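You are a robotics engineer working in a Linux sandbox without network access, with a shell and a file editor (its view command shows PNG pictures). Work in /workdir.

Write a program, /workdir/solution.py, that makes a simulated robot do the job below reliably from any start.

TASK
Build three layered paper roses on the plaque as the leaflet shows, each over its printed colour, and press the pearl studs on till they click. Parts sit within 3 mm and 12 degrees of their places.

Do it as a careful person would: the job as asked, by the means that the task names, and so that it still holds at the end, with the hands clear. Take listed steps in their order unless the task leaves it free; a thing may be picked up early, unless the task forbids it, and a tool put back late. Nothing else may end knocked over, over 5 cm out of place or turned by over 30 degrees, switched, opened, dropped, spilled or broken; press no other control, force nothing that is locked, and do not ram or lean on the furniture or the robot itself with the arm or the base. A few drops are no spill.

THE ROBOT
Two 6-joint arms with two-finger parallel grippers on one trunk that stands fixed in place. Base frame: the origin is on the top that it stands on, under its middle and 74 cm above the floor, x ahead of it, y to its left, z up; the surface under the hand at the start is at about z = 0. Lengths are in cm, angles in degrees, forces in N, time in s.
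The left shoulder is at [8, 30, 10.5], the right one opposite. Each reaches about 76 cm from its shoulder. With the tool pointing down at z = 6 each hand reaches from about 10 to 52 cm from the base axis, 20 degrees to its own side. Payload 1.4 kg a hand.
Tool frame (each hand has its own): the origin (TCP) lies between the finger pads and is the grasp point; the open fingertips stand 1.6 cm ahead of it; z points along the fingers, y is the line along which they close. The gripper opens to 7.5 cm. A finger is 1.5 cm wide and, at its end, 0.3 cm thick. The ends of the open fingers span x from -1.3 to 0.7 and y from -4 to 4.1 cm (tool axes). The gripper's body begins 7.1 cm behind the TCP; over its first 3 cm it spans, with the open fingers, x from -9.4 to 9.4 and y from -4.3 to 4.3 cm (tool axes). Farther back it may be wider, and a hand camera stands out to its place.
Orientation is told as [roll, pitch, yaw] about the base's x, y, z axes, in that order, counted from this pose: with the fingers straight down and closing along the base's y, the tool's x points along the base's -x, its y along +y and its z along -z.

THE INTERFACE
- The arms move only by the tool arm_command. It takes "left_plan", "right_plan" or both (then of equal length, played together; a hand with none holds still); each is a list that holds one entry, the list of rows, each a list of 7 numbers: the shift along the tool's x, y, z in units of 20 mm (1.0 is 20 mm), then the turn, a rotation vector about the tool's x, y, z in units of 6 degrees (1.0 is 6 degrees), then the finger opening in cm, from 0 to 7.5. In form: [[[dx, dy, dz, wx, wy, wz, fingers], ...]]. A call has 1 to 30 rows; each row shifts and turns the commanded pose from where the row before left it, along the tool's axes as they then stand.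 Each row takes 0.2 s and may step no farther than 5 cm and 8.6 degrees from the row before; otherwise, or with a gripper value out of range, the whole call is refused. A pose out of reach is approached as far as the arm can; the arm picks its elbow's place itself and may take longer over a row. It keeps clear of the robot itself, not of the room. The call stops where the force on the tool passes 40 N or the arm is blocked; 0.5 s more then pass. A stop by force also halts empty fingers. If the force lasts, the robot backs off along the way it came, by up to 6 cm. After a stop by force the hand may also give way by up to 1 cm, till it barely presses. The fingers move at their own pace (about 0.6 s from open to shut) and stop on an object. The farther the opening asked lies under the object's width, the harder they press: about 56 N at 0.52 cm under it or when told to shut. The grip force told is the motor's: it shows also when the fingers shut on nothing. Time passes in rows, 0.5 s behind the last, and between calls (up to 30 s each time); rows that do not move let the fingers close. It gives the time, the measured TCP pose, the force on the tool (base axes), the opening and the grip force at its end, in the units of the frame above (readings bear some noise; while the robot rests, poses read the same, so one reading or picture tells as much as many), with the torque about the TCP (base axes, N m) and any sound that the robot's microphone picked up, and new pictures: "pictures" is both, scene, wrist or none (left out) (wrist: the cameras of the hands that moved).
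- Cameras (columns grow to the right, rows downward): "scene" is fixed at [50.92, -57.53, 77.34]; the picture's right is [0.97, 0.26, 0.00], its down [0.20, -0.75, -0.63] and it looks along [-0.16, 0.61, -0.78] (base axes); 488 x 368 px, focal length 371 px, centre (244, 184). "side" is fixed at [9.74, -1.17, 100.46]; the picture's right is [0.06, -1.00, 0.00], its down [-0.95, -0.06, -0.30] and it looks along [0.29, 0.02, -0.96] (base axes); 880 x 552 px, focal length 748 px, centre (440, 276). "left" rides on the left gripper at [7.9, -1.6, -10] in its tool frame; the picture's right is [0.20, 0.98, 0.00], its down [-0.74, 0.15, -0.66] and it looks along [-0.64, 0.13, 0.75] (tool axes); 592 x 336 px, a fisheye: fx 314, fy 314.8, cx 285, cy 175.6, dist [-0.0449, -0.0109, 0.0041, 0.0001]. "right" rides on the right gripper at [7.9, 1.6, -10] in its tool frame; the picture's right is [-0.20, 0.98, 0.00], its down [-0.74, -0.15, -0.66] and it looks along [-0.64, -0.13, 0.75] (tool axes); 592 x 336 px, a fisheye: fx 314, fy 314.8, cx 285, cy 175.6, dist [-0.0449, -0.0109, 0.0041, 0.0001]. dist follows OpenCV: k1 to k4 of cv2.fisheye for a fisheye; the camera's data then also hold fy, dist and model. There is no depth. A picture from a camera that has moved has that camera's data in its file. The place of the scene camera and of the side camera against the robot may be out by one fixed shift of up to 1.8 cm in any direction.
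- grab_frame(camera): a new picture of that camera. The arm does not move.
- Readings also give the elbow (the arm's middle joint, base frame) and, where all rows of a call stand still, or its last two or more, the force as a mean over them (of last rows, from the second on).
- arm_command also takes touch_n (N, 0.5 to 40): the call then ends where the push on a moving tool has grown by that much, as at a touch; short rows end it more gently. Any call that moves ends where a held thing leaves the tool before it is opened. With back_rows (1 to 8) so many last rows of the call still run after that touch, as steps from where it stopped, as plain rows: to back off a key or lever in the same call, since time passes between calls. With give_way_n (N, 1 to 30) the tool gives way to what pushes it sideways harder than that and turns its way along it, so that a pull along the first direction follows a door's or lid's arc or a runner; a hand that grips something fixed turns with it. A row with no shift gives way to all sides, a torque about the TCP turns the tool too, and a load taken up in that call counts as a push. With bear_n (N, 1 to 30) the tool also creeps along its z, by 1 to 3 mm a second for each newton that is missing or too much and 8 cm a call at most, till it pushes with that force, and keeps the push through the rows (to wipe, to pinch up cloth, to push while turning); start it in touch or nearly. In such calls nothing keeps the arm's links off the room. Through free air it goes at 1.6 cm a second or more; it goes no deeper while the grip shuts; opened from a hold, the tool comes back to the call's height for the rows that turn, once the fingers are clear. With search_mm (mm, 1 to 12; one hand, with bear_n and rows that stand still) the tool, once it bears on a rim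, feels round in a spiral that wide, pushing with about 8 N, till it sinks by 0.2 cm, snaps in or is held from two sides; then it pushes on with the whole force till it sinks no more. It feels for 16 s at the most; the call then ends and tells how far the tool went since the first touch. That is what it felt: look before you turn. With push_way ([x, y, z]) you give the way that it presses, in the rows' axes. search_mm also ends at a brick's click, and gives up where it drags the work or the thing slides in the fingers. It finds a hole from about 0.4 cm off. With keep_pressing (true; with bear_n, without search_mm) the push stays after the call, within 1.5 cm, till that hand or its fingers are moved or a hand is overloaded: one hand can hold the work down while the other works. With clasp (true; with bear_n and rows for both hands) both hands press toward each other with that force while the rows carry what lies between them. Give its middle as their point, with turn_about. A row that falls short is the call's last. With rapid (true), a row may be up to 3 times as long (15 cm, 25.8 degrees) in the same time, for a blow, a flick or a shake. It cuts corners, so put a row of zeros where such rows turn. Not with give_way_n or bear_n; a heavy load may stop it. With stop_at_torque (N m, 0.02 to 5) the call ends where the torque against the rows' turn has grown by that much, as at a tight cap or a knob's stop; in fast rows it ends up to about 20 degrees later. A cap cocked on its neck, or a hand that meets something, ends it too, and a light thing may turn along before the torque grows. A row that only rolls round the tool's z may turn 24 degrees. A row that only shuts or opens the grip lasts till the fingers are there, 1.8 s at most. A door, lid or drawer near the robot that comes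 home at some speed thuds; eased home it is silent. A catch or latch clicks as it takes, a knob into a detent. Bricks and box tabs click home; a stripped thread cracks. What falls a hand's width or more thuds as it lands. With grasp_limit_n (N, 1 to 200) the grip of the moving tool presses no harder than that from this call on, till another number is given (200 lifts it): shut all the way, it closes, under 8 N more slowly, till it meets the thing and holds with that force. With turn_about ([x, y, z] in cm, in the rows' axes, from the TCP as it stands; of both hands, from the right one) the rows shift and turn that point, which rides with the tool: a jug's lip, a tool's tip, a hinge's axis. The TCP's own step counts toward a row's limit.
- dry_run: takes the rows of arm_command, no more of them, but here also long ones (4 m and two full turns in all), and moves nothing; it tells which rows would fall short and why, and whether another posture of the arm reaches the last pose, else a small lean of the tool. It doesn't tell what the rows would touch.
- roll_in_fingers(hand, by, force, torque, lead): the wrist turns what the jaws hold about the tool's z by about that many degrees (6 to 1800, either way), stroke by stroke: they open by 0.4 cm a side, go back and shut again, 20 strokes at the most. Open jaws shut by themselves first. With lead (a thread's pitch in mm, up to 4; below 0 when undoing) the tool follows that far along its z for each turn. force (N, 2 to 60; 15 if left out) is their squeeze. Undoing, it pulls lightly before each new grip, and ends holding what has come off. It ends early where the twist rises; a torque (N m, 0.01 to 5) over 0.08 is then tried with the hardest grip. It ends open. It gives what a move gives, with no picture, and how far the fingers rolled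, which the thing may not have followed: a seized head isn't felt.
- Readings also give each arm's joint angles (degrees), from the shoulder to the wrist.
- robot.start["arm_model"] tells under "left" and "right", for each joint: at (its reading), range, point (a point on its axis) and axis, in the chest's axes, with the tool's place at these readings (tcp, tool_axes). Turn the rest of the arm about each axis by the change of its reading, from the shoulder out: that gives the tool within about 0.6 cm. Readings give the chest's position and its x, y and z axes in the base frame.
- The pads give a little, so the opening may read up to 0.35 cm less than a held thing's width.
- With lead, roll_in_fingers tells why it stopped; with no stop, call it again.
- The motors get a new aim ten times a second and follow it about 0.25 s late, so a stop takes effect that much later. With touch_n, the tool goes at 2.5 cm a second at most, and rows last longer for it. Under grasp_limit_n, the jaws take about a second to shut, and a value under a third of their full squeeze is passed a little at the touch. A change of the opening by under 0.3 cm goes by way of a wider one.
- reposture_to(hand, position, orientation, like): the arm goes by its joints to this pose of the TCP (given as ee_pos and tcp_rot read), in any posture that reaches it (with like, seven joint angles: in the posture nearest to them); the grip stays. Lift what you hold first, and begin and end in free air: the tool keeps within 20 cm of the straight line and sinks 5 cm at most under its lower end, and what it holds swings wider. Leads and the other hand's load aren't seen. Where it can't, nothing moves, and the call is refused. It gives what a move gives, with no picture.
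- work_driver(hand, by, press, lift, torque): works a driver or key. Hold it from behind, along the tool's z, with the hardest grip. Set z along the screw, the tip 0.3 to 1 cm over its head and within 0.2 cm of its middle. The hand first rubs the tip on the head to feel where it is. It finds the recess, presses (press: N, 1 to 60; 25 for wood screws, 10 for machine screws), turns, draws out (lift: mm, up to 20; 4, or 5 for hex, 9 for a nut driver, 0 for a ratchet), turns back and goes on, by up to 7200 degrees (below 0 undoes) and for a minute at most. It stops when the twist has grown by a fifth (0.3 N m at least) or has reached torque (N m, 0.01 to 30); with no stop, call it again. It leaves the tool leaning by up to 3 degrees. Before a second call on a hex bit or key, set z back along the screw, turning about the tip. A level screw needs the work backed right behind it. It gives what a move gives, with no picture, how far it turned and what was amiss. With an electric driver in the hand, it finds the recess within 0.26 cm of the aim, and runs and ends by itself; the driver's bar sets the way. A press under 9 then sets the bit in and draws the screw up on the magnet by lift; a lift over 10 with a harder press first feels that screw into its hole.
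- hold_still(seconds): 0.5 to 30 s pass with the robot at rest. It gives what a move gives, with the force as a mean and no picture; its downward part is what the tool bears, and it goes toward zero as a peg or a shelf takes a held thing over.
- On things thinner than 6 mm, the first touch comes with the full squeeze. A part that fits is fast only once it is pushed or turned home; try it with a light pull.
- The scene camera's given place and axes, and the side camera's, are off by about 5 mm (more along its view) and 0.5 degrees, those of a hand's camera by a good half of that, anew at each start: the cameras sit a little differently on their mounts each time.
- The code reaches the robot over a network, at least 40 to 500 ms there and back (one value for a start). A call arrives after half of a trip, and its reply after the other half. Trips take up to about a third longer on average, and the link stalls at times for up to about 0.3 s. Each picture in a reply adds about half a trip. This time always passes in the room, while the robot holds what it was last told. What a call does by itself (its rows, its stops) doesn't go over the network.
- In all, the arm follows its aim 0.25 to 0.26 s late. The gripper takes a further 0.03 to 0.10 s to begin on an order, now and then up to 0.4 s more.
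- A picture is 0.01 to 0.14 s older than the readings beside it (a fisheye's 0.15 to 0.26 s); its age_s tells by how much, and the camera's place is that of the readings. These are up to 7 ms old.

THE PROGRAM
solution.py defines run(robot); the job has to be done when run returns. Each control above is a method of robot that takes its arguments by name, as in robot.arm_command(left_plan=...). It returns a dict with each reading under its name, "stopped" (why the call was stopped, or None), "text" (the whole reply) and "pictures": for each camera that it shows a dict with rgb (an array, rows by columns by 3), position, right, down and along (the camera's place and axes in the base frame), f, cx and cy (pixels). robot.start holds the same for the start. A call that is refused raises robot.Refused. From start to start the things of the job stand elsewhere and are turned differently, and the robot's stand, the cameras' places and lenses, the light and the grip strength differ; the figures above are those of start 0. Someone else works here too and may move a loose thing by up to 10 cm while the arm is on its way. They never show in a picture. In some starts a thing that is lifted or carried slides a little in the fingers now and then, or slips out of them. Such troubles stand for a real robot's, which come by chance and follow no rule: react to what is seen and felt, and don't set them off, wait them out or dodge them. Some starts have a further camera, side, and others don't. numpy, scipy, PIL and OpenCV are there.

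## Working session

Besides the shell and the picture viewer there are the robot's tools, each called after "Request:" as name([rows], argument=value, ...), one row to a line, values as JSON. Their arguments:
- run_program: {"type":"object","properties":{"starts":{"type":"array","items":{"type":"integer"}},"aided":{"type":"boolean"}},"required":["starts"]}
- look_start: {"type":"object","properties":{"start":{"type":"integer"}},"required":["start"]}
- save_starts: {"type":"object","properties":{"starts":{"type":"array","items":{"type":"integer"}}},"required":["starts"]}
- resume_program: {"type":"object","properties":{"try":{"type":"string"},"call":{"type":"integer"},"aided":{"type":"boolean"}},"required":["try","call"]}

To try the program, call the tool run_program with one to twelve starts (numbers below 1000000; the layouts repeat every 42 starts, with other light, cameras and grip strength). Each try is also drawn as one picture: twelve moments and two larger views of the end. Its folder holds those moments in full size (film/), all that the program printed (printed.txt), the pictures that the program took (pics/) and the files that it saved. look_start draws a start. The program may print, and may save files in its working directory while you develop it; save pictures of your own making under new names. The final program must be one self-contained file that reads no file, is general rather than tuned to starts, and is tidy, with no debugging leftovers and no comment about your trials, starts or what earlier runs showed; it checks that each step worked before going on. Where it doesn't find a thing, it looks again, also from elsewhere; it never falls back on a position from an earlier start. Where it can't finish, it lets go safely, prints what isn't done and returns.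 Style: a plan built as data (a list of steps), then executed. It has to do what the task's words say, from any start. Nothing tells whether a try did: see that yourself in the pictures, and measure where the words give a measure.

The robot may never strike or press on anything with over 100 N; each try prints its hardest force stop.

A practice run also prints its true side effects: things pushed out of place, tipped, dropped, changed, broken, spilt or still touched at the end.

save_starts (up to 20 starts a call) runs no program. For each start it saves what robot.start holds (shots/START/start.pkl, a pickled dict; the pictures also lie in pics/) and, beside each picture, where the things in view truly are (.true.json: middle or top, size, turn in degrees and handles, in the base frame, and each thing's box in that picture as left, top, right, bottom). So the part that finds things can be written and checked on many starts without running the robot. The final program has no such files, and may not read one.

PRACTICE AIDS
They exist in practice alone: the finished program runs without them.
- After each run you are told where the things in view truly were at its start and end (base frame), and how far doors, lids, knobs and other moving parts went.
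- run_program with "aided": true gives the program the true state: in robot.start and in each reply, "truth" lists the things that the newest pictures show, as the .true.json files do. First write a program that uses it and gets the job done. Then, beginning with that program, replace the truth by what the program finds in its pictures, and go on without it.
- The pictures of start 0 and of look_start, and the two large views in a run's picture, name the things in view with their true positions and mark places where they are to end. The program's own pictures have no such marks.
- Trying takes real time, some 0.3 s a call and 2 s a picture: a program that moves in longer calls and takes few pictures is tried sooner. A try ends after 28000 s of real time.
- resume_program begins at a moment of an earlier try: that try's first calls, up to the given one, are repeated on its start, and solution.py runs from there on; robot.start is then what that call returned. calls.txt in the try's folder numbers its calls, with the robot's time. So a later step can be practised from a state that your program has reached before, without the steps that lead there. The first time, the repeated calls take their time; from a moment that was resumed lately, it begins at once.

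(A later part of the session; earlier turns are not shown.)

Request:
run_program(starts=[171,134,138,139,141,144,145,146,147,156,158,159])

```text
start 171: the program ran to its end; ended at 1664 s after 1166 calls; force stops 0; side effects: none; picture: runs/044_start171/film.png
truly, at the start (base frame, cm): rose plaque middle [36.7, -4.9, 2.0], turned -92.0 degrees; paper leaf pair middle [19.5, 31.1, 0.4], turned -55.0 degrees; large pink petal layer middle [33.1, 14.1, 1.2], turned 107.0 degrees; medium pink petal layer middle [35.7, -45.4, 0.8], turned -153.0 degrees; small pink petal layer middle [29.1, -34.0, 1.0], turned -82.0 degrees; paper leaf pair middle [59.2, 30.3, 0.4], turned -125.0 degrees; large yellow petal layer middle [39.3, 27.7, 1.2], turned 100.0 degrees; medium yellow petal layer middle [21.9, -41.1, 0.9], turned -115.0 degrees; small yellow petal layer middle [49.0, -25.4, 1.0], turned -70.0 degrees; paper leaf pair middle [50.3, 15.8, 0.8], turned 62.0 degrees; large purple petal layer middle [15.6, 2.6, 0.8], turned 86.0 degrees; medium purple petal layer middle [19.2, -8.4, 0.8], turned -167.0 degrees; small purple petal layer middle [49.1, -8.2, 0.6], turned 33.0 degrees; pearl stud middle [65.0, -31.3, 0.7], turned 97.0 degrees; pearl stud middle [26.3, -15.9, 0.7], turned 179.0 degrees; pearl stud middle [28.3, -23.9, 1.1], turned -27.0 degrees
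truly, at the end (base frame, cm): rose plaque middle [39.5, -5.5, 2.0], turned -94.0 degrees; paper leaf pair middle [38.6, -13.3, 2.0], turned -148.0 degrees; large pink petal layer middle [39.7, 2.3, 2.9], turned 86.0 degrees; medium pink petal layer middle [39.6, 2.3, 3.3], turned -166.0 degrees; small pink petal layer middle [39.6, 2.3, 3.6], turned 86.0 degrees; paper leaf pair middle [41.3, -5.6, 2.0], turned 96.0 degrees; large yellow petal layer middle [41.4, -5.6, 2.9], turned 15.0 degrees; medium yellow petal layer middle [41.3, -5.6, 3.3], turned 122.0 degrees; small yellow petal layer middle [41.3, -5.6, 3.6], turned -134.0 degrees; paper leaf pair middle [39.6, 2.3, 2.0], turned -40.0 degrees; large purple petal layer middle [38.6, -13.2, 2.9], turned 14.0 degrees; medium purple petal layer middle [38.6, -13.2, 3.3], turned 121.0 degrees; small purple petal layer middle [38.6, -13.2, 3.6], turned 87.0 degrees; pearl stud middle [38.6, -13.2, 4.2], turned 21.0 degrees; pearl stud middle [39.6, 2.3, 4.2], turned -85.0 degrees; pearl stud middle [41.3, -5.6, 4.2], turned -50.0 degrees
yellow large: it slipped out of the fingers; trying again
pink medium: the right arm doesn't reach there; trying again
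yellow small: it slipped out of the fingers; trying again
yellow small: it slipped out of the fingers; trying again
cpu 183 pics 255

start 134: the program ran to its end; ended at 1726 s after 1055 calls; force stops 0; side effects: none; picture: runs/044_start134/film.png
truly, at the start (base frame, cm): rose plaque middle [36.7, 6.0, 2.0], turned -87.0 degrees; paper leaf pair middle [24.1, -3.3, 0.4], turned -81.0 degrees; large pink petal layer middle [21.4, 17.9, 0.8], turned 1.0 degrees; medium pink petal layer middle [61.8, -21.4, 0.8], turned -141.0 degrees; small pink petal layer middle [20.2, -33.9, 0.6], turned -55.0 degrees; paper leaf pair middle [21.4, 29.0, 0.8], turned 125.0 degrees; large yellow petal layer middle [44.8, 33.8, 1.2], turned -119.0 degrees; medium yellow petal layer middle [8.8, -5.1, 0.8], turned -39.0 degrees; small yellow petal layer middle [50.6, -17.4, 1.0], turned -157.0 degrees; paper leaf pair middle [49.0, 4.7, 0.4], turned -37.0 degrees; large purple petal layer middle [29.8, 26.1, 1.3], turned -91.0 degrees; medium purple petal layer middle [40.5, -20.5, 1.2], turned -17.0 degrees; small purple petal layer middle [16.8, -18.2, 0.6], turned -165.0 degrees; pearl stud middle [25.3, -14.4, 1.1], turned -57.0 degrees; pearl stud middle [50.8, 15.8, 0.7], turned 2.0 degrees; pearl stud middle [48.8, -5.4, 0.7], turned -69.0 degrees
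truly, at the end (base frame, cm): rose plaque middle [36.7, 6.0, 2.0], turned -87.0 degrees; paper leaf pair middle [35.9, 13.7, 2.0], turned -32.0 degrees; large pink petal layer middle [35.9, 13.7, 2.9], turned 93.0 degrees; medium pink petal layer middle [36.0, 13.7, 3.3], turned -15.0 degrees; small pink petal layer middle [35.9, 13.8, 3.6], turned 20.0 degrees; paper leaf pair middle [38.5, 6.1, 2.0], turned 103.0 degrees; large yellow petal layer middle [38.5, 6.0, 2.9], turned -123.0 degrees; medium yellow petal layer middle [38.5, 6.0, 3.3], turned -87.0 degrees; small yellow petal layer middle [38.5, 6.0, 3.6], turned -124.0 degrees; paper leaf pair middle [36.6, -1.8, 2.0], turned -143.0 degrees; large purple petal layer middle [36.7, -1.9, 2.9], turned -51.0 degrees; medium purple petal layer middle [36.7, -1.9, 3.3], turned 57.0 degrees; small purple petal layer middle [36.7, -1.9, 3.6], turned -51.0 degrees; pearl stud middle [38.5, 6.0, 4.2], turned 86.0 degrees; pearl stud middle [36.0, 13.7, 4.2], turned -128.0 degrees; pearl stud middle [36.7, -1.8, 4.2], turned 57.0 degrees
pink leaf: it isn't under the hand; trying again
purple small: the left arm doesn't reach there; trying again
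cpu 99 pics 232

start 138: the program ran to its end; ended at 1127 s after 892 calls; force stops 0; side effects: none; picture: runs/044_start138/film.png
truly, at the start (base frame, cm): rose plaque middle [25.7, 15.5, 2.0], turned -92.0 degrees; paper leaf pair middle [51.1, 24.8, 0.4], turned -97.0 degrees; large pink petal layer middle [27.7, 43.2, 1.2], turned 46.0 degrees; medium pink petal layer middle [57.0, -13.8, 0.8], turned 40.0 degrees; small pink petal layer middle [15.3, -1.7, 0.6], turned 127.0 degrees; paper leaf pair middle [45.0, 35.1, 0.8], turned -20.0 degrees; large yellow petal layer middle [47.2, 44.6, 1.2], turned -70.0 degrees; medium yellow petal layer middle [6.4, -9.3, 0.8], turned 174.0 degrees; small yellow petal layer middle [43.6, 15.9, 0.6], turned 0.0 degrees; paper leaf pair middle [58.7, 52.0, 0.4], turned 110.0 degrees; large purple petal layer middle [32.8, 52.4, 1.0], turned -168.0 degrees; medium purple petal layer middle [28.4, -15.3, 1.2], turned -138.0 degrees; small purple petal layer middle [48.8, 4.4, 0.6], turned -9.0 degrees; pearl stud middle [24.0, -26.8, 0.7], turned 130.0 degrees; pearl stud middle [39.5, 5.6, 0.7], turned -62.0 degrees; pearl stud middle [37.9, 27.4, 0.7], turned 50.0 degrees
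truly, at the end (base frame, cm): rose plaque middle [25.7, 15.5, 2.0], turned -92.0 degrees; paper leaf pair middle [25.5, 23.4, 2.0], turned -37.0 degrees; large pink petal layer middle [25.5, 23.3, 2.9], turned 16.0 degrees; medium pink petal layer middle [25.5, 23.4, 3.3], turned -164.0 degrees; small pink petal layer middle [25.5, 23.3, 3.6], turned 159.0 degrees; paper leaf pair middle [27.5, 15.5, 2.0], turned -78.0 degrees; large yellow petal layer middle [27.4, 15.5, 2.9], turned -128.0 degrees; medium yellow petal layer middle [27.5, 15.5, 3.3], turned 124.0 degrees; small yellow petal layer middle [27.5, 15.5, 3.6], turned 16.0 degrees; paper leaf pair middle [56.8, 49.5, 0.4], turned 109.0 degrees; large purple petal layer middle [32.8, 52.4, 1.0], turned -168.0 degrees; medium purple petal layer middle [28.4, -15.3, 1.2], turned -138.0 degrees; small purple petal layer middle [48.8, 4.4, 0.6], turned -9.0 degrees; pearl stud middle [24.0, -26.8, 0.7], turned 130.0 degrees; pearl stud middle [27.5, 15.5, 4.2], turned -51.0 degrees; pearl stud middle [25.5, 23.3, 4.2], turned 38.0 degrees
Not done: mount leaf purple: it didn't get on its pin
Not done: secure leaf purple: it isn't on its pin
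Not done: mount large purple: the part below it is missing
Not done: secure large purple: it isn't on its pin
Not done: mount medium purple: the part below it is missing
Not done: secure medium purple: it isn't on its pin
Not done: mount small purple: the part below it is missing
Not done: secure small purple: it isn't on its pin
Not done: mount stud purple: the part below it is missing
Not done: secure stud purple: it isn't on its pin
cpu 99 pics 183

start 139: the program ran to its end; ended at 1172 s after 1024 calls; force stops 0; side effects: none; picture: runs/044_start139/film.png
truly, at the start (base frame, cm): rose plaque middle [35.4, -15.0, 2.0], turned -88.0 degrees; paper leaf pair middle [20.4, -9.2, 0.4], turned 92.0 degrees; large pink petal layer middle [33.6, 2.7, 1.2], turned -171.0 degrees; medium pink petal layer middle [30.0, -35.3, 1.2], turned 158.0 degrees; small pink petal layer middle [9.4, -42.2, 0.6], turned -1.0 degrees; paper leaf pair middle [13.1, 12.9, 0.5], turned -16.0 degrees; large yellow petal layer middle [42.4, 14.1, 1.2], turned 142.0 degrees; medium yellow petal layer middle [38.7, -53.5, 0.8], turned 32.0 degrees; small yellow petal layer middle [13.0, -20.3, 0.6], turned 2.0 degrees; paper leaf pair middle [21.7, 6.3, 0.8], turned -95.0 degrees; large purple petal layer middle [48.1, -10.4, 0.8], turned -56.0 degrees; medium purple petal layer middle [22.3, -19.4, 0.8], turned -27.0 degrees; small purple petal layer middle [42.8, -36.3, 1.0], turned -53.0 degrees; pearl stud middle [16.4, -31.9, 0.7], turned -83.0 degrees; pearl stud middle [58.1, -42.0, 0.7], turned -71.0 degrees; pearl stud middle [51.8, -34.0, 1.2], turned 55.0 degrees
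truly, at the end (base frame, cm): rose plaque middle [35.4, -15.1, 2.0], turned -88.0 degrees; paper leaf pair middle [34.7, -7.3, 2.0], turned -33.0 degrees; large pink petal layer middle [34.7, -7.3, 2.9], turned 164.0 degrees; medium pink petal layer middle [34.7, -7.3, 3.3], turned -160.0 degrees; small pink petal layer middle [34.7, -7.3, 3.6], turned 165.0 degrees; paper leaf pair middle [37.2, -15.0, 2.0], turned 103.0 degrees; large yellow petal layer middle [37.2, -15.0, 2.9], turned 21.0 degrees; medium yellow petal layer middle [37.2, -15.0, 3.3], turned 56.0 degrees; small yellow petal layer middle [37.2, -15.0, 3.6], turned 21.0 degrees; paper leaf pair middle [35.3, -22.9, 2.0], turned -143.0 degrees; large purple petal layer middle [35.3, -22.9, 2.9], turned 21.0 degrees; medium purple petal layer middle [35.3, -22.9, 3.3], turned -88.0 degrees; small purple petal layer middle [35.3, -22.9, 3.6], turned -52.0 degrees; pearl stud middle [34.7, -7.3, 4.2], turned 29.0 degrees; pearl stud middle [37.2, -15.0, 4.2], turned -148.0 degrees; pearl stud middle [35.3, -22.9, 4.2], turned 67.0 degrees
cpu 115 pics 237

start 141: the program ran to its end; ended at 1702 s after 1333 calls; force stops 0; side effects: none; picture: runs/044_start141/film.png
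truly, at the start (base frame, cm): rose plaque middle [35.8, -9.5, 2.0], turned -90.0 degrees; paper leaf pair middle [24.8, 21.1, 0.8], turned -79.0 degrees; large pink petal layer middle [36.9, 21.5, 1.2], turned 12.0 degrees; medium pink petal layer middle [50.2, -49.6, 0.8], turned 96.0 degrees; small pink petal layer middle [23.0, -18.9, 0.6], turned 111.0 degrees; paper leaf pair middle [48.6, -4.5, 0.4], turned 25.0 degrees; large yellow petal layer middle [48.8, 18.8, 1.2], turned -29.0 degrees; medium yellow petal layer middle [15.9, -13.3, 0.8], turned 74.0 degrees; small yellow petal layer middle [36.3, -37.8, 1.0], turned -44.0 degrees; paper leaf pair middle [9.4, -1.1, 0.4], turned 132.0 degrees; large purple petal layer middle [21.4, -4.8, 0.8], turned 73.0 degrees; medium purple petal layer middle [38.9, -28.1, 1.2], turned 103.0 degrees; small purple petal layer middle [47.8, -16.2, 0.6], turned -133.0 degrees; pearl stud middle [27.5, -52.2, 0.7], turned 17.0 degrees; pearl stud middle [25.9, -30.9, 1.1], turned 32.0 degrees; brass wedge middle [40.8, 37.8, 1.5], turned -94.0 degrees
truly, at the end (base frame, cm): rose plaque middle [35.8, -9.6, 2.0], turned -90.0 degrees; paper leaf pair middle [35.4, -17.4, 2.0], turned -145.0 degrees; large pink petal layer middle [35.4, -1.7, 2.9], turned 90.0 degrees; medium pink petal layer middle [35.4, -1.8, 3.3], turned 54.0 degrees; small pink petal layer middle [35.4, -1.8, 3.6], turned -126.0 degrees; paper leaf pair middle [35.4, -1.8, 2.0], turned -36.0 degrees; large yellow petal layer middle [37.6, -9.5, 2.9], turned 161.0 degrees; medium yellow petal layer middle [37.6, -9.5, 3.3], turned -19.0 degrees; paper leaf pair middle [37.6, -9.6, 2.0], turned 99.0 degrees; large purple petal layer middle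 [35.4, -17.4, 2.9], turned 18.0 degrees; medium purple petal layer middle [35.4, -17.3, 3.3], turned 54.0 degrees; small purple petal layer middle [35.4, -17.3, 3.6], turned 161.0 degrees; pearl stud middle [35.4, -17.4, 4.2], turned -136.0 degrees; pearl stud middle [35.4, -1.8, 4.2], turned 108.0 degrees; pearl stud middle [37.6, -9.6, 4.2], turned 74.0 degrees; letter b block middle [28.8, 46.2, 1.6], turned -90.0 degrees
yellow stud: the plaque isn't where it was; trying again
yellow stud: the plaque isn't where it was; trying again
yellow stud: the plaque isn't where it was; trying again
yellow stud: the plaque isn't where it was; trying again
yellow stud: it doesn't sit on its pin; trying again
cpu 164 pics 297

start 144: the program ran to its end; ended at 1088 s after 898 calls; force stops 0; side effects: none; picture: runs/044_start144/film.png
truly, at the start (base frame, cm): rose plaque middle [35.8, 15.5, 2.0], turned -90.0 degrees; paper leaf pair middle [28.4, 36.3, 0.8], turned 0.0 degrees; large pink petal layer middle [38.3, 47.3, 1.2], turned 138.0 degrees; medium pink petal layer middle [11.9, 0.7, 0.8], turned 51.0 degrees; small pink petal layer middle [49.4, 7.2, 0.6], turned -101.0 degrees; paper leaf pair middle [40.9, 34.0, 0.8], turned 178.0 degrees; large yellow petal layer middle [24.8, 29.4, 1.0], turned -170.0 degrees; medium yellow petal layer middle [17.1, 17.1, 0.8], turned 132.0 degrees; small yellow petal layer middle [22.9, 8.6, 0.6], turned 164.0 degrees; paper leaf pair middle [48.7, 15.0, 0.4], turned 135.0 degrees; large purple petal layer middle [11.5, 45.6, 0.8], turned 125.0 degrees; medium purple petal layer middle [45.8, -16.4, 1.2], turned -94.0 degrees; small purple petal layer middle [25.9, -24.9, 0.6], turned 9.0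 degrees; pearl stud middle [44.6, 26.2, 0.7], turned 28.0 degrees; pearl stud middle [58.9, -10.8, 0.7], turned 32.0 degrees; pearl stud middle [51.5, 23.1, 0.7], turned -157.0 degrees
truly, at the end (base frame, cm): rose plaque middle [35.9, 15.4, 2.0], turned -90.0 degrees; paper leaf pair middle [35.5, 23.3, 2.0], turned -36.0 degrees; large pink petal layer middle [35.5, 23.2, 2.9], turned 90.0 degrees; medium pink petal layer middle [35.5, 23.2, 3.3], turned 126.0 degrees; small pink petal layer middle [35.4, 23.2, 3.6], turned 161.0 degrees; paper leaf pair middle [35.4, 7.7, 2.0], turned -144.0 degrees; large yellow petal layer middle [37.6, 15.4, 2.9], turned 162.0 degrees; medium yellow petal layer middle [37.6, 15.4, 3.3], turned -162.0 degrees; small yellow petal layer middle [37.6, 15.4, 3.6], turned 162.0 degrees; paper leaf pair middle [37.6, 15.4, 2.0], turned 99.0 degrees; large purple petal layer middle [35.4, 7.7, 2.9], turned 18.0 degrees; medium purple petal layer middle [35.4, 7.6, 3.3], turned 120.0 degrees; small purple petal layer middle [35.4, 7.6, 3.6], turned -55.0 degrees; pearl stud middle [35.5, 23.3, 4.2], turned 17.0 degrees; pearl stud middle [35.4, 7.7, 4.2], turned 111.0 degrees; pearl stud middle [37.7, 15.4, 4.2], turned -76.0 degrees
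purple large: it slipped out of the fingers; trying again
purple stud: it isn't under the hand; trying again
cpu 103 pics 216

start 145: the program ran to its end; ended at 1553 s after 977 calls; force stops 0; side effects: none; picture: runs/044_start145/film.png
truly, at the start (base frame, cm): rose plaque middle [35.5, 24.7, 2.0], turned -90.0 degrees; paper leaf pair middle [32.3, 52.9, 0.8], turned -36.0 degrees; large pink petal layer middle [37.8, 44.5, 1.2], turned -36.0 degrees; medium pink petal layer middle [37.7, -11.0, 0.9], turned 17.0 degrees; small pink petal layer middle [18.9, 18.8, 0.6], turned 161.0 degrees; paper leaf pair middle [7.7, 46.1, 0.4], turned 75.0 degrees; large yellow petal layer middle [61.7, 57.2, 0.8], turned 121.0 degrees; medium yellow petal layer middle [48.6, 17.0, 0.8], turned 15.0 degrees; small yellow petal layer middle [47.7, 33.4, 0.6], turned -154.0 degrees; paper leaf pair middle [45.3, 26.0, 0.4], turned -88.0 degrees; large purple petal layer middle [20.6, 33.5, 0.8], turned 146.0 degrees; medium purple petal layer middle [58.2, -4.1, 0.8], turned 113.0 degrees; small purple petal layer middle [33.9, -17.9, 0.6], turned -171.0 degrees; pearl stud middle [51.8, 26.2, 0.7], turned -91.0 degrees; pearl stud middle [18.8, 9.2, 0.7], turned -18.0 degrees; pearl stud middle [13.0, -0.2, 0.7], turned -104.0 degrees
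truly, at the end (base frame, cm): rose plaque middle [35.5, 24.7, 2.0], turned -90.0 degrees; paper leaf pair middle [35.0, 16.9, 2.0], turned 35.0 degrees; large pink petal layer middle [35.1, 32.5, 2.9], turned -131.0 degrees; medium pink petal layer middle [35.0, 32.5, 3.3], turned -163.0 degrees; small pink petal layer middle [35.0, 32.5, 3.6], turned -126.0 degrees; paper leaf pair middle [35.0, 32.5, 2.0], turned -36.0 degrees; large yellow petal layer middle [37.3, 24.7, 2.9], turned 90.0 degrees; medium yellow petal layer middle [37.2, 24.8, 3.3], turned 54.0 degrees; small yellow petal layer middle [37.2, 24.7, 3.6], turned 161.0 degrees; paper leaf pair middle [37.2, 24.8, 2.0], turned -80.0 degrees; large purple petal layer middle [35.0, 16.9, 2.9], turned 162.0 degrees; medium purple petal layer middle [35.0, 16.9, 3.3], turned -161.0 degrees; small purple petal layer middle [35.0, 16.9, 3.6], turned -127.0 degrees; pearl stud middle [35.1, 16.9, 4.2], turned -7.0 degrees; pearl stud middle [35.1, 32.5, 4.2], turned 55.0 degrees; pearl stud middle [37.3, 24.7, 4.2], turned -32.0 degrees
cpu 89 pics 231

start 146: the program ran to its end; ended at 1338 s after 936 calls; force stops 0; side effects: none; picture: runs/044_start146/film.png
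truly, at the start (base frame, cm): rose plaque middle [30.8, -9.5, 2.0], turned -90.0 degrees; paper leaf pair middle [17.2, -5.0, 0.4], turned 119.0 degrees; large pink petal layer middle [30.3, 21.4, 1.2], turned 15.0 degrees; medium pink petal layer middle [30.1, -30.3, 1.2], turned 0.0 degrees; small pink petal layer middle [52.8, -40.4, 0.6], turned -10.0 degrees; paper leaf pair middle [41.5, 9.8, 0.8], turned 179.0 degrees; large yellow petal layer middle [41.5, 22.1, 1.2], turned -166.0 degrees; medium yellow petal layer middle [43.8, -35.4, 1.2], turned 112.0 degrees; small yellow petal layer middle [45.3, 1.1, 0.6], turned 103.0 degrees; paper leaf pair middle [52.4, 24.5, 0.4], turned 174.0 degrees; large purple petal layer middle [20.4, 20.7, 1.2], turned -15.0 degrees; medium purple petal layer middle [24.9, -39.5, 1.2], turned -90.0 degrees; small purple petal layer middle [15.3, -13.5, 0.6], turned 0.0 degrees; pearl stud middle [22.7, -33.6, 1.1], turned -55.0 degrees; pearl stud middle [36.8, -25.1, 0.8], turned 67.0 degrees; pearl stud middle [40.4, -7.3, 0.7], turned -107.0 degrees
truly, at the end (base frame, cm): rose plaque middle [30.8, -9.5, 2.0], turned -90.0 degrees; paper leaf pair middle [30.4, -17.3, 2.0], turned 35.0 degrees; large pink petal layer middle [30.4, -1.7, 2.9], turned 12.0 degrees; medium pink petal layer middle [30.4, -1.7, 3.3], turned 61.0 degrees; small pink petal layer middle [30.4, -1.7, 3.6], turned 16.0 degrees; paper leaf pair middle [30.4, -1.7, 2.0], turned 148.0 degrees; large yellow petal layer middle [32.6, -9.5, 2.9], turned -125.0 degrees; medium yellow petal layer middle [32.6, -9.5, 3.3], turned 126.0 degrees; small yellow petal layer middle [32.6, -9.5, 3.6], turned 161.0 degrees; paper leaf pair middle [32.6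, -9.5, 2.0], turned 99.0 degrees; large purple petal layer middle [30.4, -17.3, 2.9], turned 18.0 degrees; medium purple petal layer middle [30.4, -17.3, 3.3], turned -18.0 degrees; small purple petal layer middle [30.4, -17.3, 3.6], turned -55.0 degrees; pearl stud middle [32.6, -9.5, 4.2], turned -47.0 degrees; pearl stud middle [30.4, -17.3, 4.2], turned -73.0 degrees; pearl stud middle [30.4, -1.7, 4.2], turned -98.0 degrees
cpu 119 pics 224

start 147: the program ran to its end; ended at 1464 s after 1031 calls; force stops 0; side effects: none; picture: runs/044_start147/film.png
truly, at the start (base frame, cm): rose plaque middle [19.7, 5.3, 2.0], turned 93.0 degrees; paper leaf pair middle [47.6, 43.4, 0.4], turned -175.0 degrees; large pink petal layer middle [17.5, 24.6, 0.8], turned 61.0 degrees; medium pink petal layer middle [49.0, -5.1, 0.8], turned -177.0 degrees; small pink petal layer middle [38.4, -15.1, 1.0], turned 77.0 degrees; paper leaf pair middle [38.7, 34.0, 0.8], turned -110.0 degrees; large yellow petal layer middle [43.7, 12.9, 0.8], turned 59.0 degrees; medium yellow petal layer middle [33.9, -3.2, 0.8], turned 106.0 degrees; small yellow petal layer middle [41.5, -26.5, 1.0], turned 36.0 degrees; paper leaf pair middle [49.2, 3.4, 0.4], turned 145.0 degrees; large purple petal layer middle [32.9, 7.2, 0.8], turned -94.0 degrees; medium purple petal layer middle [12.9, -21.9, 0.8], turned -144.0 degrees; small purple petal layer middle [20.6, -11.9, 0.6], turned 172.0 degrees; pearl stud middle [29.5, -33.7, 0.7], turned 84.0 degrees; pearl stud middle [35.9, -33.0, 0.7], turned -132.0 degrees; pearl stud middle [35.7, 15.5, 0.7], turned 86.0 degrees
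truly, at the end (base frame, cm): rose plaque middle [19.7, 5.3, 2.0], turned 93.0 degrees; paper leaf pair middle [20.6, -2.5, 2.0], turned 155.0 degrees; large pink petal layer middle [20.5, -2.5, 2.9], turned 58.0 degrees; medium pink petal layer middle [20.5, -2.5, 3.3], turned 94.0 degrees; small pink petal layer middle [20.6, -2.5, 3.6], turned 130.0 degrees; paper leaf pair middle [17.9, 5.1, 2.0], turned 101.0 degrees; large yellow petal layer middle [17.9, 5.2, 2.9], turned 58.0 degrees; medium yellow petal layer middle [17.8, 5.2, 3.3], turned 93.0 degrees; small yellow petal layer middle [17.9, 5.1, 3.6], turned -15.0 degrees; paper leaf pair middle [32.1, 28.0, 0.8], turned 1.0 degrees; large purple petal layer middle [32.9, 7.2, 0.8], turned -94.0 degrees; medium purple petal layer middle [12.9, -21.9, 0.8], turned -144.0 degrees; small purple petal layer middle [20.6, -11.9, 0.6], turned 172.0 degrees; pearl stud middle [17.9, 5.2, 4.2], turned 126.0 degrees; pearl stud middle [20.5, -2.5, 4.2], turned -70.0 degrees; pearl stud middle [35.7, 15.5, 0.7], turned 86.0 degrees
Not done: mount leaf purple: it didn't get on its pin
Not done: secure leaf purple: it isn't on its pin
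Not done: mount large purple: the part below it is missing
Not done: secure large purple: it isn't on its pin
Not done: mount medium purple: the part below it is missing
Not done: secure medium purple: it isn't on its pin
Not done: mount small purple: the part below it is missing
Not done: secure small purple: it isn't on its pin
Not done: mount stud purple: the part below it is missing
Not done: secure stud purple: it isn't on its pin
cpu 86 pics 228

start 156: the program ran to its end; ended at 1731 s after 1346 calls; force stops 0; side effects: none; picture: runs/044_start156/film.png
truly, at the start (base frame, cm): rose plaque middle [35.2, 3.5, 2.0], turned -180.0 degrees; paper leaf pair middle [48.1, 15.7, 0.4], turned 127.0 degrees; large pink petal layer middle [22.5, 27.0, 1.3], turned -51.0 degrees; medium pink petal layer middle [16.3, -2.1, 0.8], turned -9.0 degrees; small pink petal layer middle [40.5, -37.3, 0.6], turned -72.0 degrees; paper leaf pair middle [40.8, 27.3, 0.8], turned 164.0 degrees; large yellow petal layer middle [57.1, 34.4, 0.8], turned 11.0 degrees; medium yellow petal layer middle [36.8, -26.6, 1.2], turned -11.0 degrees; small yellow petal layer middle [25.3, -9.0, 0.7], turned 9.0 degrees; paper leaf pair middle [30.7, 15.9, 0.4], turned -141.0 degrees; large purple petal layer middle [24.7, 40.7, 1.3], turned 38.0 degrees; medium purple petal layer middle [14.2, -15.2, 0.8], turned -154.0 degrees; small purple petal layer middle [33.9, -6.5, 0.6], turned -13.0 degrees; pearl stud middle [53.5, -26.7, 0.8], turned 36.0 degrees; pearl stud middle [29.8, -23.0, 1.1], turned 8.0 degrees; pearl stud middle [64.4, -23.8, 0.7], turned 26.0 degrees
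truly, at the end (base frame, cm): rose plaque middle [35.2, 3.5, 2.0], turned -179.0 degrees; paper leaf pair middle [27.4, 3.9, 2.0], turned 126.0 degrees; large pink petal layer middle [43.0, 4.0, 2.9], turned -6.0 degrees; medium pink petal layer middle [43.0, 4.0, 3.3], turned 101.0 degrees; small pink petal layer middle [42.9, 4.0, 3.6], turned -138.0 degrees; paper leaf pair middle [42.9, 4.0, 2.0], turned -125.0 degrees; large yellow petal layer middle [35.2, 1.7, 2.9], turned -142.0 degrees; medium yellow petal layer middle [35.2, 1.7, 3.3], turned 180.0 degrees; small yellow petal layer middle [35.2, 1.7, 3.6], turned -143.0 degrees; paper leaf pair middle [35.2, 1.7, 2.0], turned -169.0 degrees; large purple petal layer middle [27.4, 3.8, 2.9], turned -71.0 degrees; medium purple petal layer middle [27.4, 3.8, 3.3], turned -180.0 degrees; small purple petal layer middle [27.4, 3.8, 3.6], turned 0.0 degrees; pearl stud middle [27.4, 3.8, 4.2], turned 106.0 degrees; pearl stud middle [43.0, 4.0, 4.2], turned 117.0 degrees; pearl stud middle [35.2, 1.7, 4.2], turned 153.0 degrees
pink medium: the hand can't bring it to the pin as it holds it; trying again
yellow medium: it slipped out of the fingers; trying again
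cpu 179 pics 299

start 158: the program ran to its end; ended at 1284 s after 900 calls; force stops 0; side effects: none; picture: runs/044_start158/film.png
truly, at the start (base frame, cm): rose plaque middle [39.3, -28.8, 2.0], turned 4.0 degrees; paper leaf pair middle [43.6, -3.3, 0.8], turned 13.0 degrees; large pink petal layer middle [31.0, 4.5, 1.2], turned 37.0 degrees; medium pink petal layer middle [10.9, -52.7, 0.8], turned -112.0 degrees; small pink petal layer middle [14.2, -63.2, 0.6], turned -55.0 degrees; paper leaf pair middle [18.4, 1.6, 0.4], turned -114.0 degrees; large yellow petal layer middle [15.8, -8.5, 0.8], turned -59.0 degrees; medium yellow petal layer middle [50.6, -61.1, 0.9], turned 100.0 degrees; small yellow petal layer middle [21.2, -41.2, 0.6], turned -103.0 degrees; paper leaf pair middle [48.5, -16.0, 0.4], turned -6.0 degrees; large purple petal layer middle [57.8, 10.7, 0.8], turned -27.0 degrees; medium purple petal layer middle [55.5, -54.1, 0.8], turned -84.0 degrees; small purple petal layer middle [19.7, -23.0, 0.6], turned -142.0 degrees; pearl stud middle [40.9, -65.6, 0.7], turned 95.0 degrees; pearl stud middle [31.4, -66.6, 0.7], turned -83.0 degrees; pearl stud middle [48.8, -55.2, 1.1], turned 112.0 degrees
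truly, at the end (base frame, cm): rose plaque middle [39.3, -28.8, 2.0], turned 4.0 degrees; paper leaf pair middle [47.1, -28.7, 2.0], turned -51.0 degrees; large pink petal layer middle [31.5, -29.7, 2.9], turned -33.0 degrees; medium pink petal layer middle [31.6, -29.8, 3.3], turned -69.0 degrees; small pink petal layer middle [31.6, -29.8, 3.6], turned 41.0 degrees; paper leaf pair middle [31.6, -29.8, 2.0], turned -122.0 degrees; large yellow petal layer middle [39.2, -27.0, 2.9], turned -177.0 degrees; medium yellow petal layer middle [39.2, -27.1, 3.3], turned -139.0 degrees; small yellow petal layer middle [39.2, -27.1, 3.6], turned -31.0 degrees; paper leaf pair middle [39.2, -27.0, 2.0], turned 14.0 degrees; large purple petal layer middle [47.1, -28.7, 2.9], turned 112.0 degrees; medium purple petal layer middle [47.1, -28.7, 3.3], turned -68.0 degrees; small purple petal layer middle [47.2, -28.7, 3.6], turned -105.0 degrees; pearl stud middle [47.2, -28.7, 4.2], turned 40.0 degrees; pearl stud middle [31.6, -29.8, 4.2], turned -42.0 degrees; pearl stud middle [39.2, -27.0, 4.2], turned 86.0 degrees
purple large: it isn't under the hand; trying again
cpu 83 pics 218

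start 159: the program ran to its end; ended at 1532 s after 1073 calls; force stops 0; side effects: none; picture: runs/044_start159/film.png
truly, at the start (base frame, cm): rose plaque middle [25.2, 5.4, 2.0], turned 122.0 degrees; paper leaf pair middle [26.6, 26.8, 0.8], turned -2.0 degrees; large pink petal layer middle [46.2, 14.7, 0.8], turned 160.0 degrees; medium pink petal layer middle [46.9, 3.9, 0.8], turned -128.0 degrees; small pink petal layer middle [26.8, -21.2, 1.0], turned 153.0 degrees; paper leaf pair middle [27.4, 34.5, 0.8], turned 159.0 degrees; large yellow petal layer middle [52.4, 41.6, 1.0], turned -146.0 degrees; medium yellow petal layer middle [33.7, -37.5, 0.8], turned 143.0 degrees; small yellow petal layer middle [18.7, -20.3, 0.6], turned -147.0 degrees; paper leaf pair middle [63.2, 32.3, 0.4], turned 8.0 degrees; large purple petal layer middle [45.7, 28.5, 1.2], turned -4.0 degrees; medium purple petal layer middle [57.3, -20.4, 0.8], turned 175.0 degrees; small purple petal layer middle [14.3, -12.8, 0.6], turned 163.0 degrees; pearl stud middle [42.0, -11.5, 1.2], turned -68.0 degrees; pearl stud middle [60.9, -26.7, 0.7], turned 137.0 degrees; pearl stud middle [36.0, -30.2, 0.8], turned 160.0 degrees
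truly, at the end (base frame, cm): rose plaque middle [25.2, 5.4, 2.0], turned 122.0 degrees; paper leaf pair middle [23.7, 4.5, 2.0], turned -48.0 degrees; large pink petal layer middle [29.6, -1.0, 2.9], turned 158.0 degrees; medium pink petal layer middle [29.6, -1.0, 3.3], turned 121.0 degrees; small pink petal layer middle [29.6, -1.1, 3.6], turned 157.0 degrees; paper leaf pair middle [21.5, 12.2, 2.0], turned 67.0 degrees; large yellow petal layer middle [23.6, 4.5, 2.9], turned 158.0 degrees; medium yellow petal layer middle [23.7, 4.5, 3.3], turned -167.0 degrees; small yellow petal layer middle [23.7, 4.4, 3.6], turned 157.0 degrees; paper leaf pair middle [29.6, -1.0, 2.0], turned -3.0 degrees; large purple petal layer middle [21.5, 12.3, 2.9], turned -59.0 degrees; medium purple petal layer middle [21.4, 12.3, 3.3], turned -22.0 degrees; small purple petal layer middle [21.4, 12.3, 3.6], turned 159.0 degrees; pearl stud middle [21.5, 12.2, 4.2], turned -121.0 degrees; pearl stud middle [29.6, -1.0, 4.2], turned -92.0 degrees; pearl stud middle [23.7, 4.5, 4.2], turned -40.0 degrees
cpu 113 pics 245
```

```bash
cd /workdir; for s in 138 147; do echo == $s; head -1 runs/044_start$s/trace.txt | cut -c1-100; grep -v " rim \|held\|tip\|  down" runs/044_start$s/trace.txt | awk '/MOUNT leaf purple/{f=1} /SECURE leaf pink/{exit} f' | cut -c1-130 | head -42; done
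```

```text
== 138
#59 plaque [ 25.61  15.55] -92 foot 54.5 trays 2 la-pu(33,52)0.14 la-pi(28,43)0.15 le-gr(59,52)0.11 
#143 MOUNT leaf purple
#144   choose left cost 9.3 tilt -19 spin 37 direct 0 0 [ 58.41  51.40   0.00] [-2.41 -0.65  0.00] lean 0
#149   choose left cost 9.5 tilt -35 spin 6 direct 0 0 [59.24 51.84 -0.01] [-2.41 -0.65  0.00] lean 0
#149   SLIDE
#162   choose left cost 9.3 tilt -18 spin 36 direct 0 0 [56.77 51.20 -0.16] [ 0.65 -2.41  0.00] lean 1
#167   choose left cost 9.3 tilt -19 spin 37 direct 0 0 [ 57.31  51.26   0.02] [-0.65 -2.41  0.00] lean 1
#167   SLIDE
#178   choose left cost 9.3 tilt -19 spin 39 direct 0 0 [56.76 48.64 -0.06] [-0.00 -2.50  0.00] lean 1
#183   choose left cost 9.3 tilt -19 spin 37 direct 0 0 [57.31 50.54 -0.06] [-0.65 -2.41  0.00] lean 0
#183   SLIDE
#194   choose left cost 9.3 tilt -18 spin 39 direct 0 0 [56.64 48.41 -0.15] [-0.00 -2.50  0.00] lean 1
#199   choose left cost 9.3 tilt -19 spin 38 direct 0 0 [57.29 49.74 -0.05] [-0.65 -2.41  0.00] lean 1
#199   SLIDE
#209   choose left cost 9.3 tilt -19 spin 40 direct 0 0 [56.48 47.70 -0.12] [-0.65  2.41  0.00] lean 1
#214   choose left cost 9.3 tilt -19 spin 38 direct 0 0 [57.00 49.13 -0.02] [-0.65 -2.41  0.00] lean 0
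#214   SLIDE
#225   choose left cost 9.3 tilt -18 spin 40 direct 0 0 [56.34 46.82 -0.19] [ 0.00  2.50  0.00] lean 1
#230   choose left cost 9.3 tilt -19 spin 39 direct 0 0 [56.88 48.03 -0.06] [-0.65  2.41  0.00] lean 0
#230   SLIDE
#242   choose left cost 9.3 tilt -18 spin 37 direct 0 0 [56.15 50.70 -0.13] [ 0.65 -2.41  0.00] lean 1
#247   choose left cost 9.3 tilt -18 spin 38 direct 0 0 [56.76 49.20 -0.06] [-0.00 -2.50  0.00] lean 1
#247   SLIDE
#258   choose left cost 9.3 tilt -18 spin 41 direct 0 0 [56.84 46.49 -0.05] [ 0.00  2.50  0.00] lean 1
#263   choose left cost 9.3 tilt -18 spin 40 direct 0 0 [57.29 48.00 -0.03] [-1.25  2.17  0.00] lean 1
#263   SLIDE
#274   choose left cost 9.3 tilt -18 spin 37 direct 0 0 [55.99 50.48 -0.19] [ 0.65 -2.41  0.00] lean 1
#279   choose left cost 9.3 tilt -18 spin 38 direct 0 0 [56.47 49.64 -0.01] [-0.00 -2.50  0.00] lean 1
#279   SLIDE
#290   choose left cost 9.3 tilt -18 spin 40 direct 0 0 [56.73 47.00 -0.06] [-0.65  2.41  0.00] lean 1
#295   choose left cost 9.3 tilt -19 spin 39 direct 0 0 [ 56.98  48.75   0.01] [-1.25  2.17  0.00] lean 0
#295   SLIDE
#305   choose left cost 9.3 tilt -19 spin 36 direct 0 0 [55.66 51.19 -0.12] [ 1.25 -2.17  0.00] lean 1
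#310   choose left cost 9.3 tilt -19 spin 37 direct 0 0 [56.23 50.37 -0.05] [ 0.65 -2.41  0.00] lean 0
#310   SLIDE
#322   choose left cost 9.3 tilt -19 spin 40 direct 0 0 [56.97 47.67 -0.10] [-0.65  2.41  0.00] lean 0
#327   choose left cost 9.3 tilt -20 spin 39 direct 0 0 [56.85 48.70 -0.15] [-1.25  2.17  0.00] lean 1
#327   SLIDE
#339   choose left cost 9.3 tilt -19 spin 36 direct 0 0 [55.58 51.10 -0.09] [ 1.25 -2.17  0.00] lean 1
#344   choose left cost 9.3 tilt -18 spin 37 direct 0 0 [56.22 50.31 -0.03] [ 0.65 -2.41  0.00] lean 1
#344   SLIDE
#355   choose left cost 9.3 tilt -18 spin 40 direct 0 0 [56.89 47.55 -0.21] [-0.65  2.41  0.00] lean 1
#360   choose left cost 9.3 tilt -18 spin 38 direct 0 0 [56.90 49.20 -0.16] [-0.00 -2.50  0.00] lean 0
== 147
#63 plaque [ 19.66   5.29] 93 foot 55.0 trays 2 le-gr(48,43)0.11 st-pe(36,-33)0.11 st-pe(29,-34)0.10
#143 MOUNT leaf purple
#144   choose left cost 5.6 tilt -20 spin -6 direct 0 1.5 [ 48.72   3.26   0.00]  lean 0
#149   choose left cost 5.6 tilt -20 spin -5 direct 0 1.5 [49.00  3.30 -0.01]  lean 0
#168   set down [ 31.91  27.99   0.40] tool lean 17 part lean 3 [ -9.00  -1.00 111.00  74.00  21.00 107.00] None
#169   choose left cost 4.4 tilt 0 spin -68 direct 0 1.5 [ 31.91  27.99   0.40]  lean 0
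#175   choose left cost 4.4 tilt -0 spin -69 direct 0 1.5 [ 31.94  27.96   0.41]  lean 0
#196   set down [ 31.78  28.01   0.40] tool lean 0 part lean 3 [ -5.00   7.00 105.00  68.00   3.00   2.00] None
#197   choose left cost 4.1 tilt 0 spin 2 direct 0 1.5 [ 31.78  28.01   0.40]  lean 0
#202   choose left cost 4.1 tilt -0 spin 1 direct 0 1.5 [ 31.82  27.97   0.39]  lean 0
#223   set down [ 31.93  27.95   0.40] tool lean 0 part lean 1 [ -5.00   7.00 106.00  68.00   3.00   3.00] None
#224   choose left cost 4.1 tilt 0 spin 3 direct 0 1.5 [ 31.93  27.95   0.40]  lean 0
#229   choose left cost 4.1 tilt 0 spin 4 direct 0 1.5 [ 31.99  27.92   0.40]  lean 0
#248   set down [ 32.04  28.01   0.40] tool lean 2 part lean 0 [ -5.00   9.00 103.00  70.00   3.00   2.00] None
#249   choose left cost 4.1 tilt 0 spin 4 direct 0 1.5 [ 32.04  28.01   0.40]  lean 0
#254   choose left cost 4.1 tilt -0 spin 4 direct 0 1.5 [ 32.15  28.13   0.42]  lean 0
#273   set down [ 32.03  27.98   0.40] tool lean 2 part lean 1 [ -5.00  10.00 102.00  71.00   3.00   2.00] None
#274   choose left cost 4.1 tilt 0 spin 2 direct 0 1.5 [ 32.03  27.98   0.40]  lean 0
#279   choose left cost 4.1 tilt 0 spin 2 direct 0 1.5 [ 32.08  28.10   0.41]  lean 1
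#298   set down [ 31.98  27.97   0.40] tool lean 2 part lean 1 [ -5.00   9.00 103.00  70.00   3.00   2.00] None
#299   choose left cost 4.1 tilt 0 spin 2 direct 0 1.5 [ 31.98  27.97   0.40]  lean 0
#304   choose left cost 4.1 tilt -0 spin 2 direct 0 1.5 [ 32.04  28.03   0.42]  lean 0
#324   set down [ 31.94  28.00   0.40] tool lean 6 part lean 4 [ -5.00   2.00 110.00  63.00   3.00   3.00] None
#325   choose left cost 4.1 tilt 0 spin 3 direct 0 1.5 [ 31.94  28.00   0.40]  lean 0
#330   choose left cost 4.1 tilt -0 spin 3 direct 0 1.5 [ 31.81  28.00   0.40]  lean 0
#349   set down [ 32.02  27.93   0.40] tool lean 1 part lean 1 [ -5.00   9.00 103.00  70.00   3.00   2.00] None
#350   choose left cost 4.1 tilt 0 spin 2 direct 0 1.5 [ 32.02  27.93   0.40]  lean 0
#355   choose left cost 4.1 tilt 0 spin 2 direct 0 1.5 [ 32.10  27.99   0.41]  lean 1
#374   set down [ 31.88  27.95   0.40] tool lean 0 part lean 1 [ -5.00   7.00 105.00  69.00   3.00   2.00] None
#375   choose left cost 4.1 tilt 0 spin 2 direct 0 1.5 [ 31.88  27.95   0.40]  lean 0
#380   choose left cost 4.1 tilt -0 spin 2 direct 0 1.5 [ 31.93  28.02   0.39]  lean 0
#402   set down [ 32.06  28.01   0.40] tool lean 3 part lean 1 [ -5.00  10.00 101.00  72.00   3.00   2.00] None
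#403   choose left cost 4.1 tilt 0 spin 2 direct 0 1.5 [ 32.06  28.01   0.40]  lean 0
#408   choose left cost 4.1 tilt 0 spin 2 direct 0 1.5 [ 32.10  27.97   0.41]  lean 1
#428   set down [ 31.94  28.01   0.40] tool lean 1 part lean 1 [ -5.00   9.00 103.00  69.00   3.00   2.00] None
#429   choose left cost 4.1 tilt 0 spin 2 direct 0 1.5 [ 31.94  28.01   0.40]  lean 0
#434   choose left cost 4.1 tilt -0 spin 2 direct 0 1.5 [ 32.02  27.97   0.40]  lean 1
#453   set down [ 31.89  28.07   0.40] tool lean 1 part lean 1 [ -5.00   6.00 107.00  67.00   3.00   2.00] None
#454   choose left cost 4.1 tilt 0 spin 6 direct 0 1.5 [ 31.89  28.07   0.40]  lean 0
#459   choose left cost 4.1 tilt -0 spin 6 direct 0 1.5 [ 31.82  28.04   0.40]  lean 0
#478   set down [ 32.00  27.99   0.40] tool lean 2 part lean 1 [ -5.00   9.00 103.00  70.00   3.00   2.00] None
#479   choose left cost 4.1 tilt 0 spin 2 direct 0 1.5 [ 32.00  27.99   0.40]  lean 0
#484   choose left cost 4.1 tilt -0 spin 2 direct 0 1.5 [ 32.07  28.04   0.42]  lean 1
```

```bash
cd /workdir && grep -v " rim \|held\|  down" runs/044_start141/trace.txt | awk '/MOUNT stud yellow/{f=1} /MOUNT stud purple/{exit} f' | cut -c1-130 | head -90
```

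```text
#815 MOUNT stud yellow
#816   choose right cost 4.5 tilt -20 spin 5 direct 0 1.4 [ 56.13 -39.41  -0.02]  lean 0
#821   choose right cost 4.5 tilt -20 spin 4 direct 0 1.4 [ 55.77 -38.98   0.01]  lean 0
#843   set down [21.97 -7.95 -0.00] tool lean 20 part lean 3 [ 54.00  -3.00 113.00  64.00  18.00  81.00] None
#844   choose right cost 0.0 tilt 0 spin 15 direct 1 1.4 [21.97 -7.95 -0.00]  lean 0
#849   choose right cost 0.0 tilt 0 spin 14 direct 1 1.4 [21.96 -7.84  0.01]  lean 0
#862       tip [-1.96 -1.54 -2.42] sd [ 0.04  0.02  0.02] true [ 0.00  0.00 -0.65] [-9.1, -7.6, -4.5]
#864   over [35 33 73 73 -1  0]
#865       tip [ 0.34 -0.03 -1.02] sd [ 0.04  0.01  0.02] true [ 0.00  0.00 -0.65] [-0.5, 0.2, -1.2]
#868       tip [ 0.04 -0.08 -0.52] sd [ 0.04  0.02  0.02] true [ 0.00  0.00 -0.65] [-4.6, -3.5, 0.5]
#874       tip [-0.19  0.01 -0.43] sd [ 0.04  0.02  0.02] true [ 0.00  0.00 -0.65] [-3.1, -1.8, -0.1]
#876       tip [-0.17 -0.04 -0.43] sd [ 0.04  0.02  0.02] true [ 0.00  0.00 -0.65] [-4.3, -3.3, -1.4]
#881       tip [ 0.03  0.01  0.08] sd [ 0.04  0.01  0.02] true [ 0.00  0.00 -0.65] [-3.6, -2.5, 1.0]
#882       arm_command ['heard: snap']
#888   =>  
#888 SECURE stud yellow
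#892   =>  
#892   turns [-2, -2, -2, -10, 0] 
#892   STRAIGHTEN small yellow -0.1745329251994323
#911   =>  
#911   turns [0, 0, -2, 14, 0] 
#911   STRAIGHTEN small yellow 0.24434609527920736
#921       arm_command ['heard: pop']
#934   refound [35.85 -9.69] -90
#938   refound [35.91 -9.76] -90
#938   =>  
#938   turns [2, -14, -30, -8, 0] 
#942   !! track_plaque the plaque isn't where it was
#950   refound [35.82 -9.63] -90
#954   refound [35.84 -9.69] -90
#954   =>  
#954   turns [8, -12, -36, 10, 0] 
#958   !! track_plaque the plaque isn't where it was
#966   refound [35.82 -9.72] -90
#970   refound [35.89 -9.69] -90
#970   =>  
#970   turns [8, -14, -34, 10, 0] 
#974   !! track_plaque the plaque isn't where it was
#982   refound [35.86 -9.64] -90
#986   refound [35.88 -9.68] -90
#986   =>  
#986   turns [6, -12, -30, 6, 0] 
#990   !! track_plaque the plaque isn't where it was
#998   refound [35.84 -9.61] -90
#1002   refound [35.90 -9.70] -90
#1002   =>  
#1002   turns [8, -12, -30, 4, 0] 
#1029   pressed [-1.2, 0.0, -3.4]
#1037   refound [35.83 -9.72] -90
#1041   refound [35.86 -9.70] -90
#1041   !! confirm it doesn't sit on its pin
#1041 MOUNT stud yellow [37.66 -9.70  0.00]
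#1062     clues ['0.84P', '0.94', '0.60P', '0.91P']
#1062   EXAMINE stud pearl [37.66 -9.70  0.00] -> (array([36.72, -2.16,  3.07]), 0, True, True) None
#1066   choose right cost 0.6 tilt 10 spin -3 direct 1 1.4 [ 25.80 -31.02   0.41]  lean 0
#1070   search stud pearl [ 25.80 -31.02   0.41]
#1090     clues ['0.95', '0.97', '0.95', '0.92']
#1090   EXAMINE stud pearl [ 25.80 -31.02   0.41] -> (array([ 26.06, -30.86,   1.11]), 0, True, False) None
#1095   choose right cost 3.1 tilt 10 spin -4 direct 0 1.5 [ 26.06 -30.86   0.40]  lean 0
#1099     follow 0.99 False [ 25.96 -30.96   1.11]
#1100   choose right cost 3.1 tilt 10 spin -4 direct 0 1.5 [ 25.96 -30.96   0.40]  lean 0
#1102     follow 0.96 False [ 25.81 -30.96   1.11]
#1120   set down [ 38.05 -32.03   0.40] tool lean 9 part lean 3 [-2.00 28.00 79.00 79.00 -3.00 -3.00] None
#1121   choose right cost 0.0 tilt 0 spin -3 direct 1 1.4 [ 38.05 -32.03   0.40]  lean 0
#1126   choose right cost 0.0 tilt 0 spin -3 direct 1 1.4 [ 38.26 -31.97   0.41]  lean 0
#1141       tip [-1.93 -1.82 -2.30] sd [ 0.04  0.02  0.02] true [ 0.00  0.00 -0.65] [-8.4, -6.4, -3.8]
#1143   over [35 34 72 74 -2  0]
#1144       tip [ 0.46 -0.05 -1.16] sd [ 0.04  0.02  0.02] true [ 0.00  0.00 -0.65] [0.3, 1.1, -0.4]
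#1150       tip [-0.18 -0.04 -0.52] sd [ 0.04  0.02  0.02] true [ 0.00  0.00 -0.65] [-4.9, -2.7, -0.9]
#1153       tip [-0.06  0.08 -0.54] sd [ 0.04  0.02  0.02] true [ 0.00  0.00 -0.65] [-3.4, -1.1, 0.3]
#1155       tip [-0.04  0.04 -0.52] sd [ 0.04  0.02  0.02] true [ 0.00  0.00 -0.65] [-2.2, -2.2, 0.5]
#1162       tip [-0.24 -0.15 -0.42] sd [ 0.04  0.02  0.02] true [ 0.00  0.00 -0.65] [-4.3, -3.6, -0.9]
#1165       tip [-0.01 -0.04 -0.46] sd [ 0.04  0.02  0.02] true [ 0.00  0.00 -0.65] [-5.3, -3.4, -1.4]
#1169       tip [ 0.07 -0.00  0.06] sd [ 0.04  0.02  0.02] true [ 0.00  0.00 -0.65] [-3.9, -2.8, 0.3]
#1170       arm_command ['heard: snap']
#1176   =>  
#1180   =>  
#1180   turns [-2, -2, -2, 2, 0] 
```

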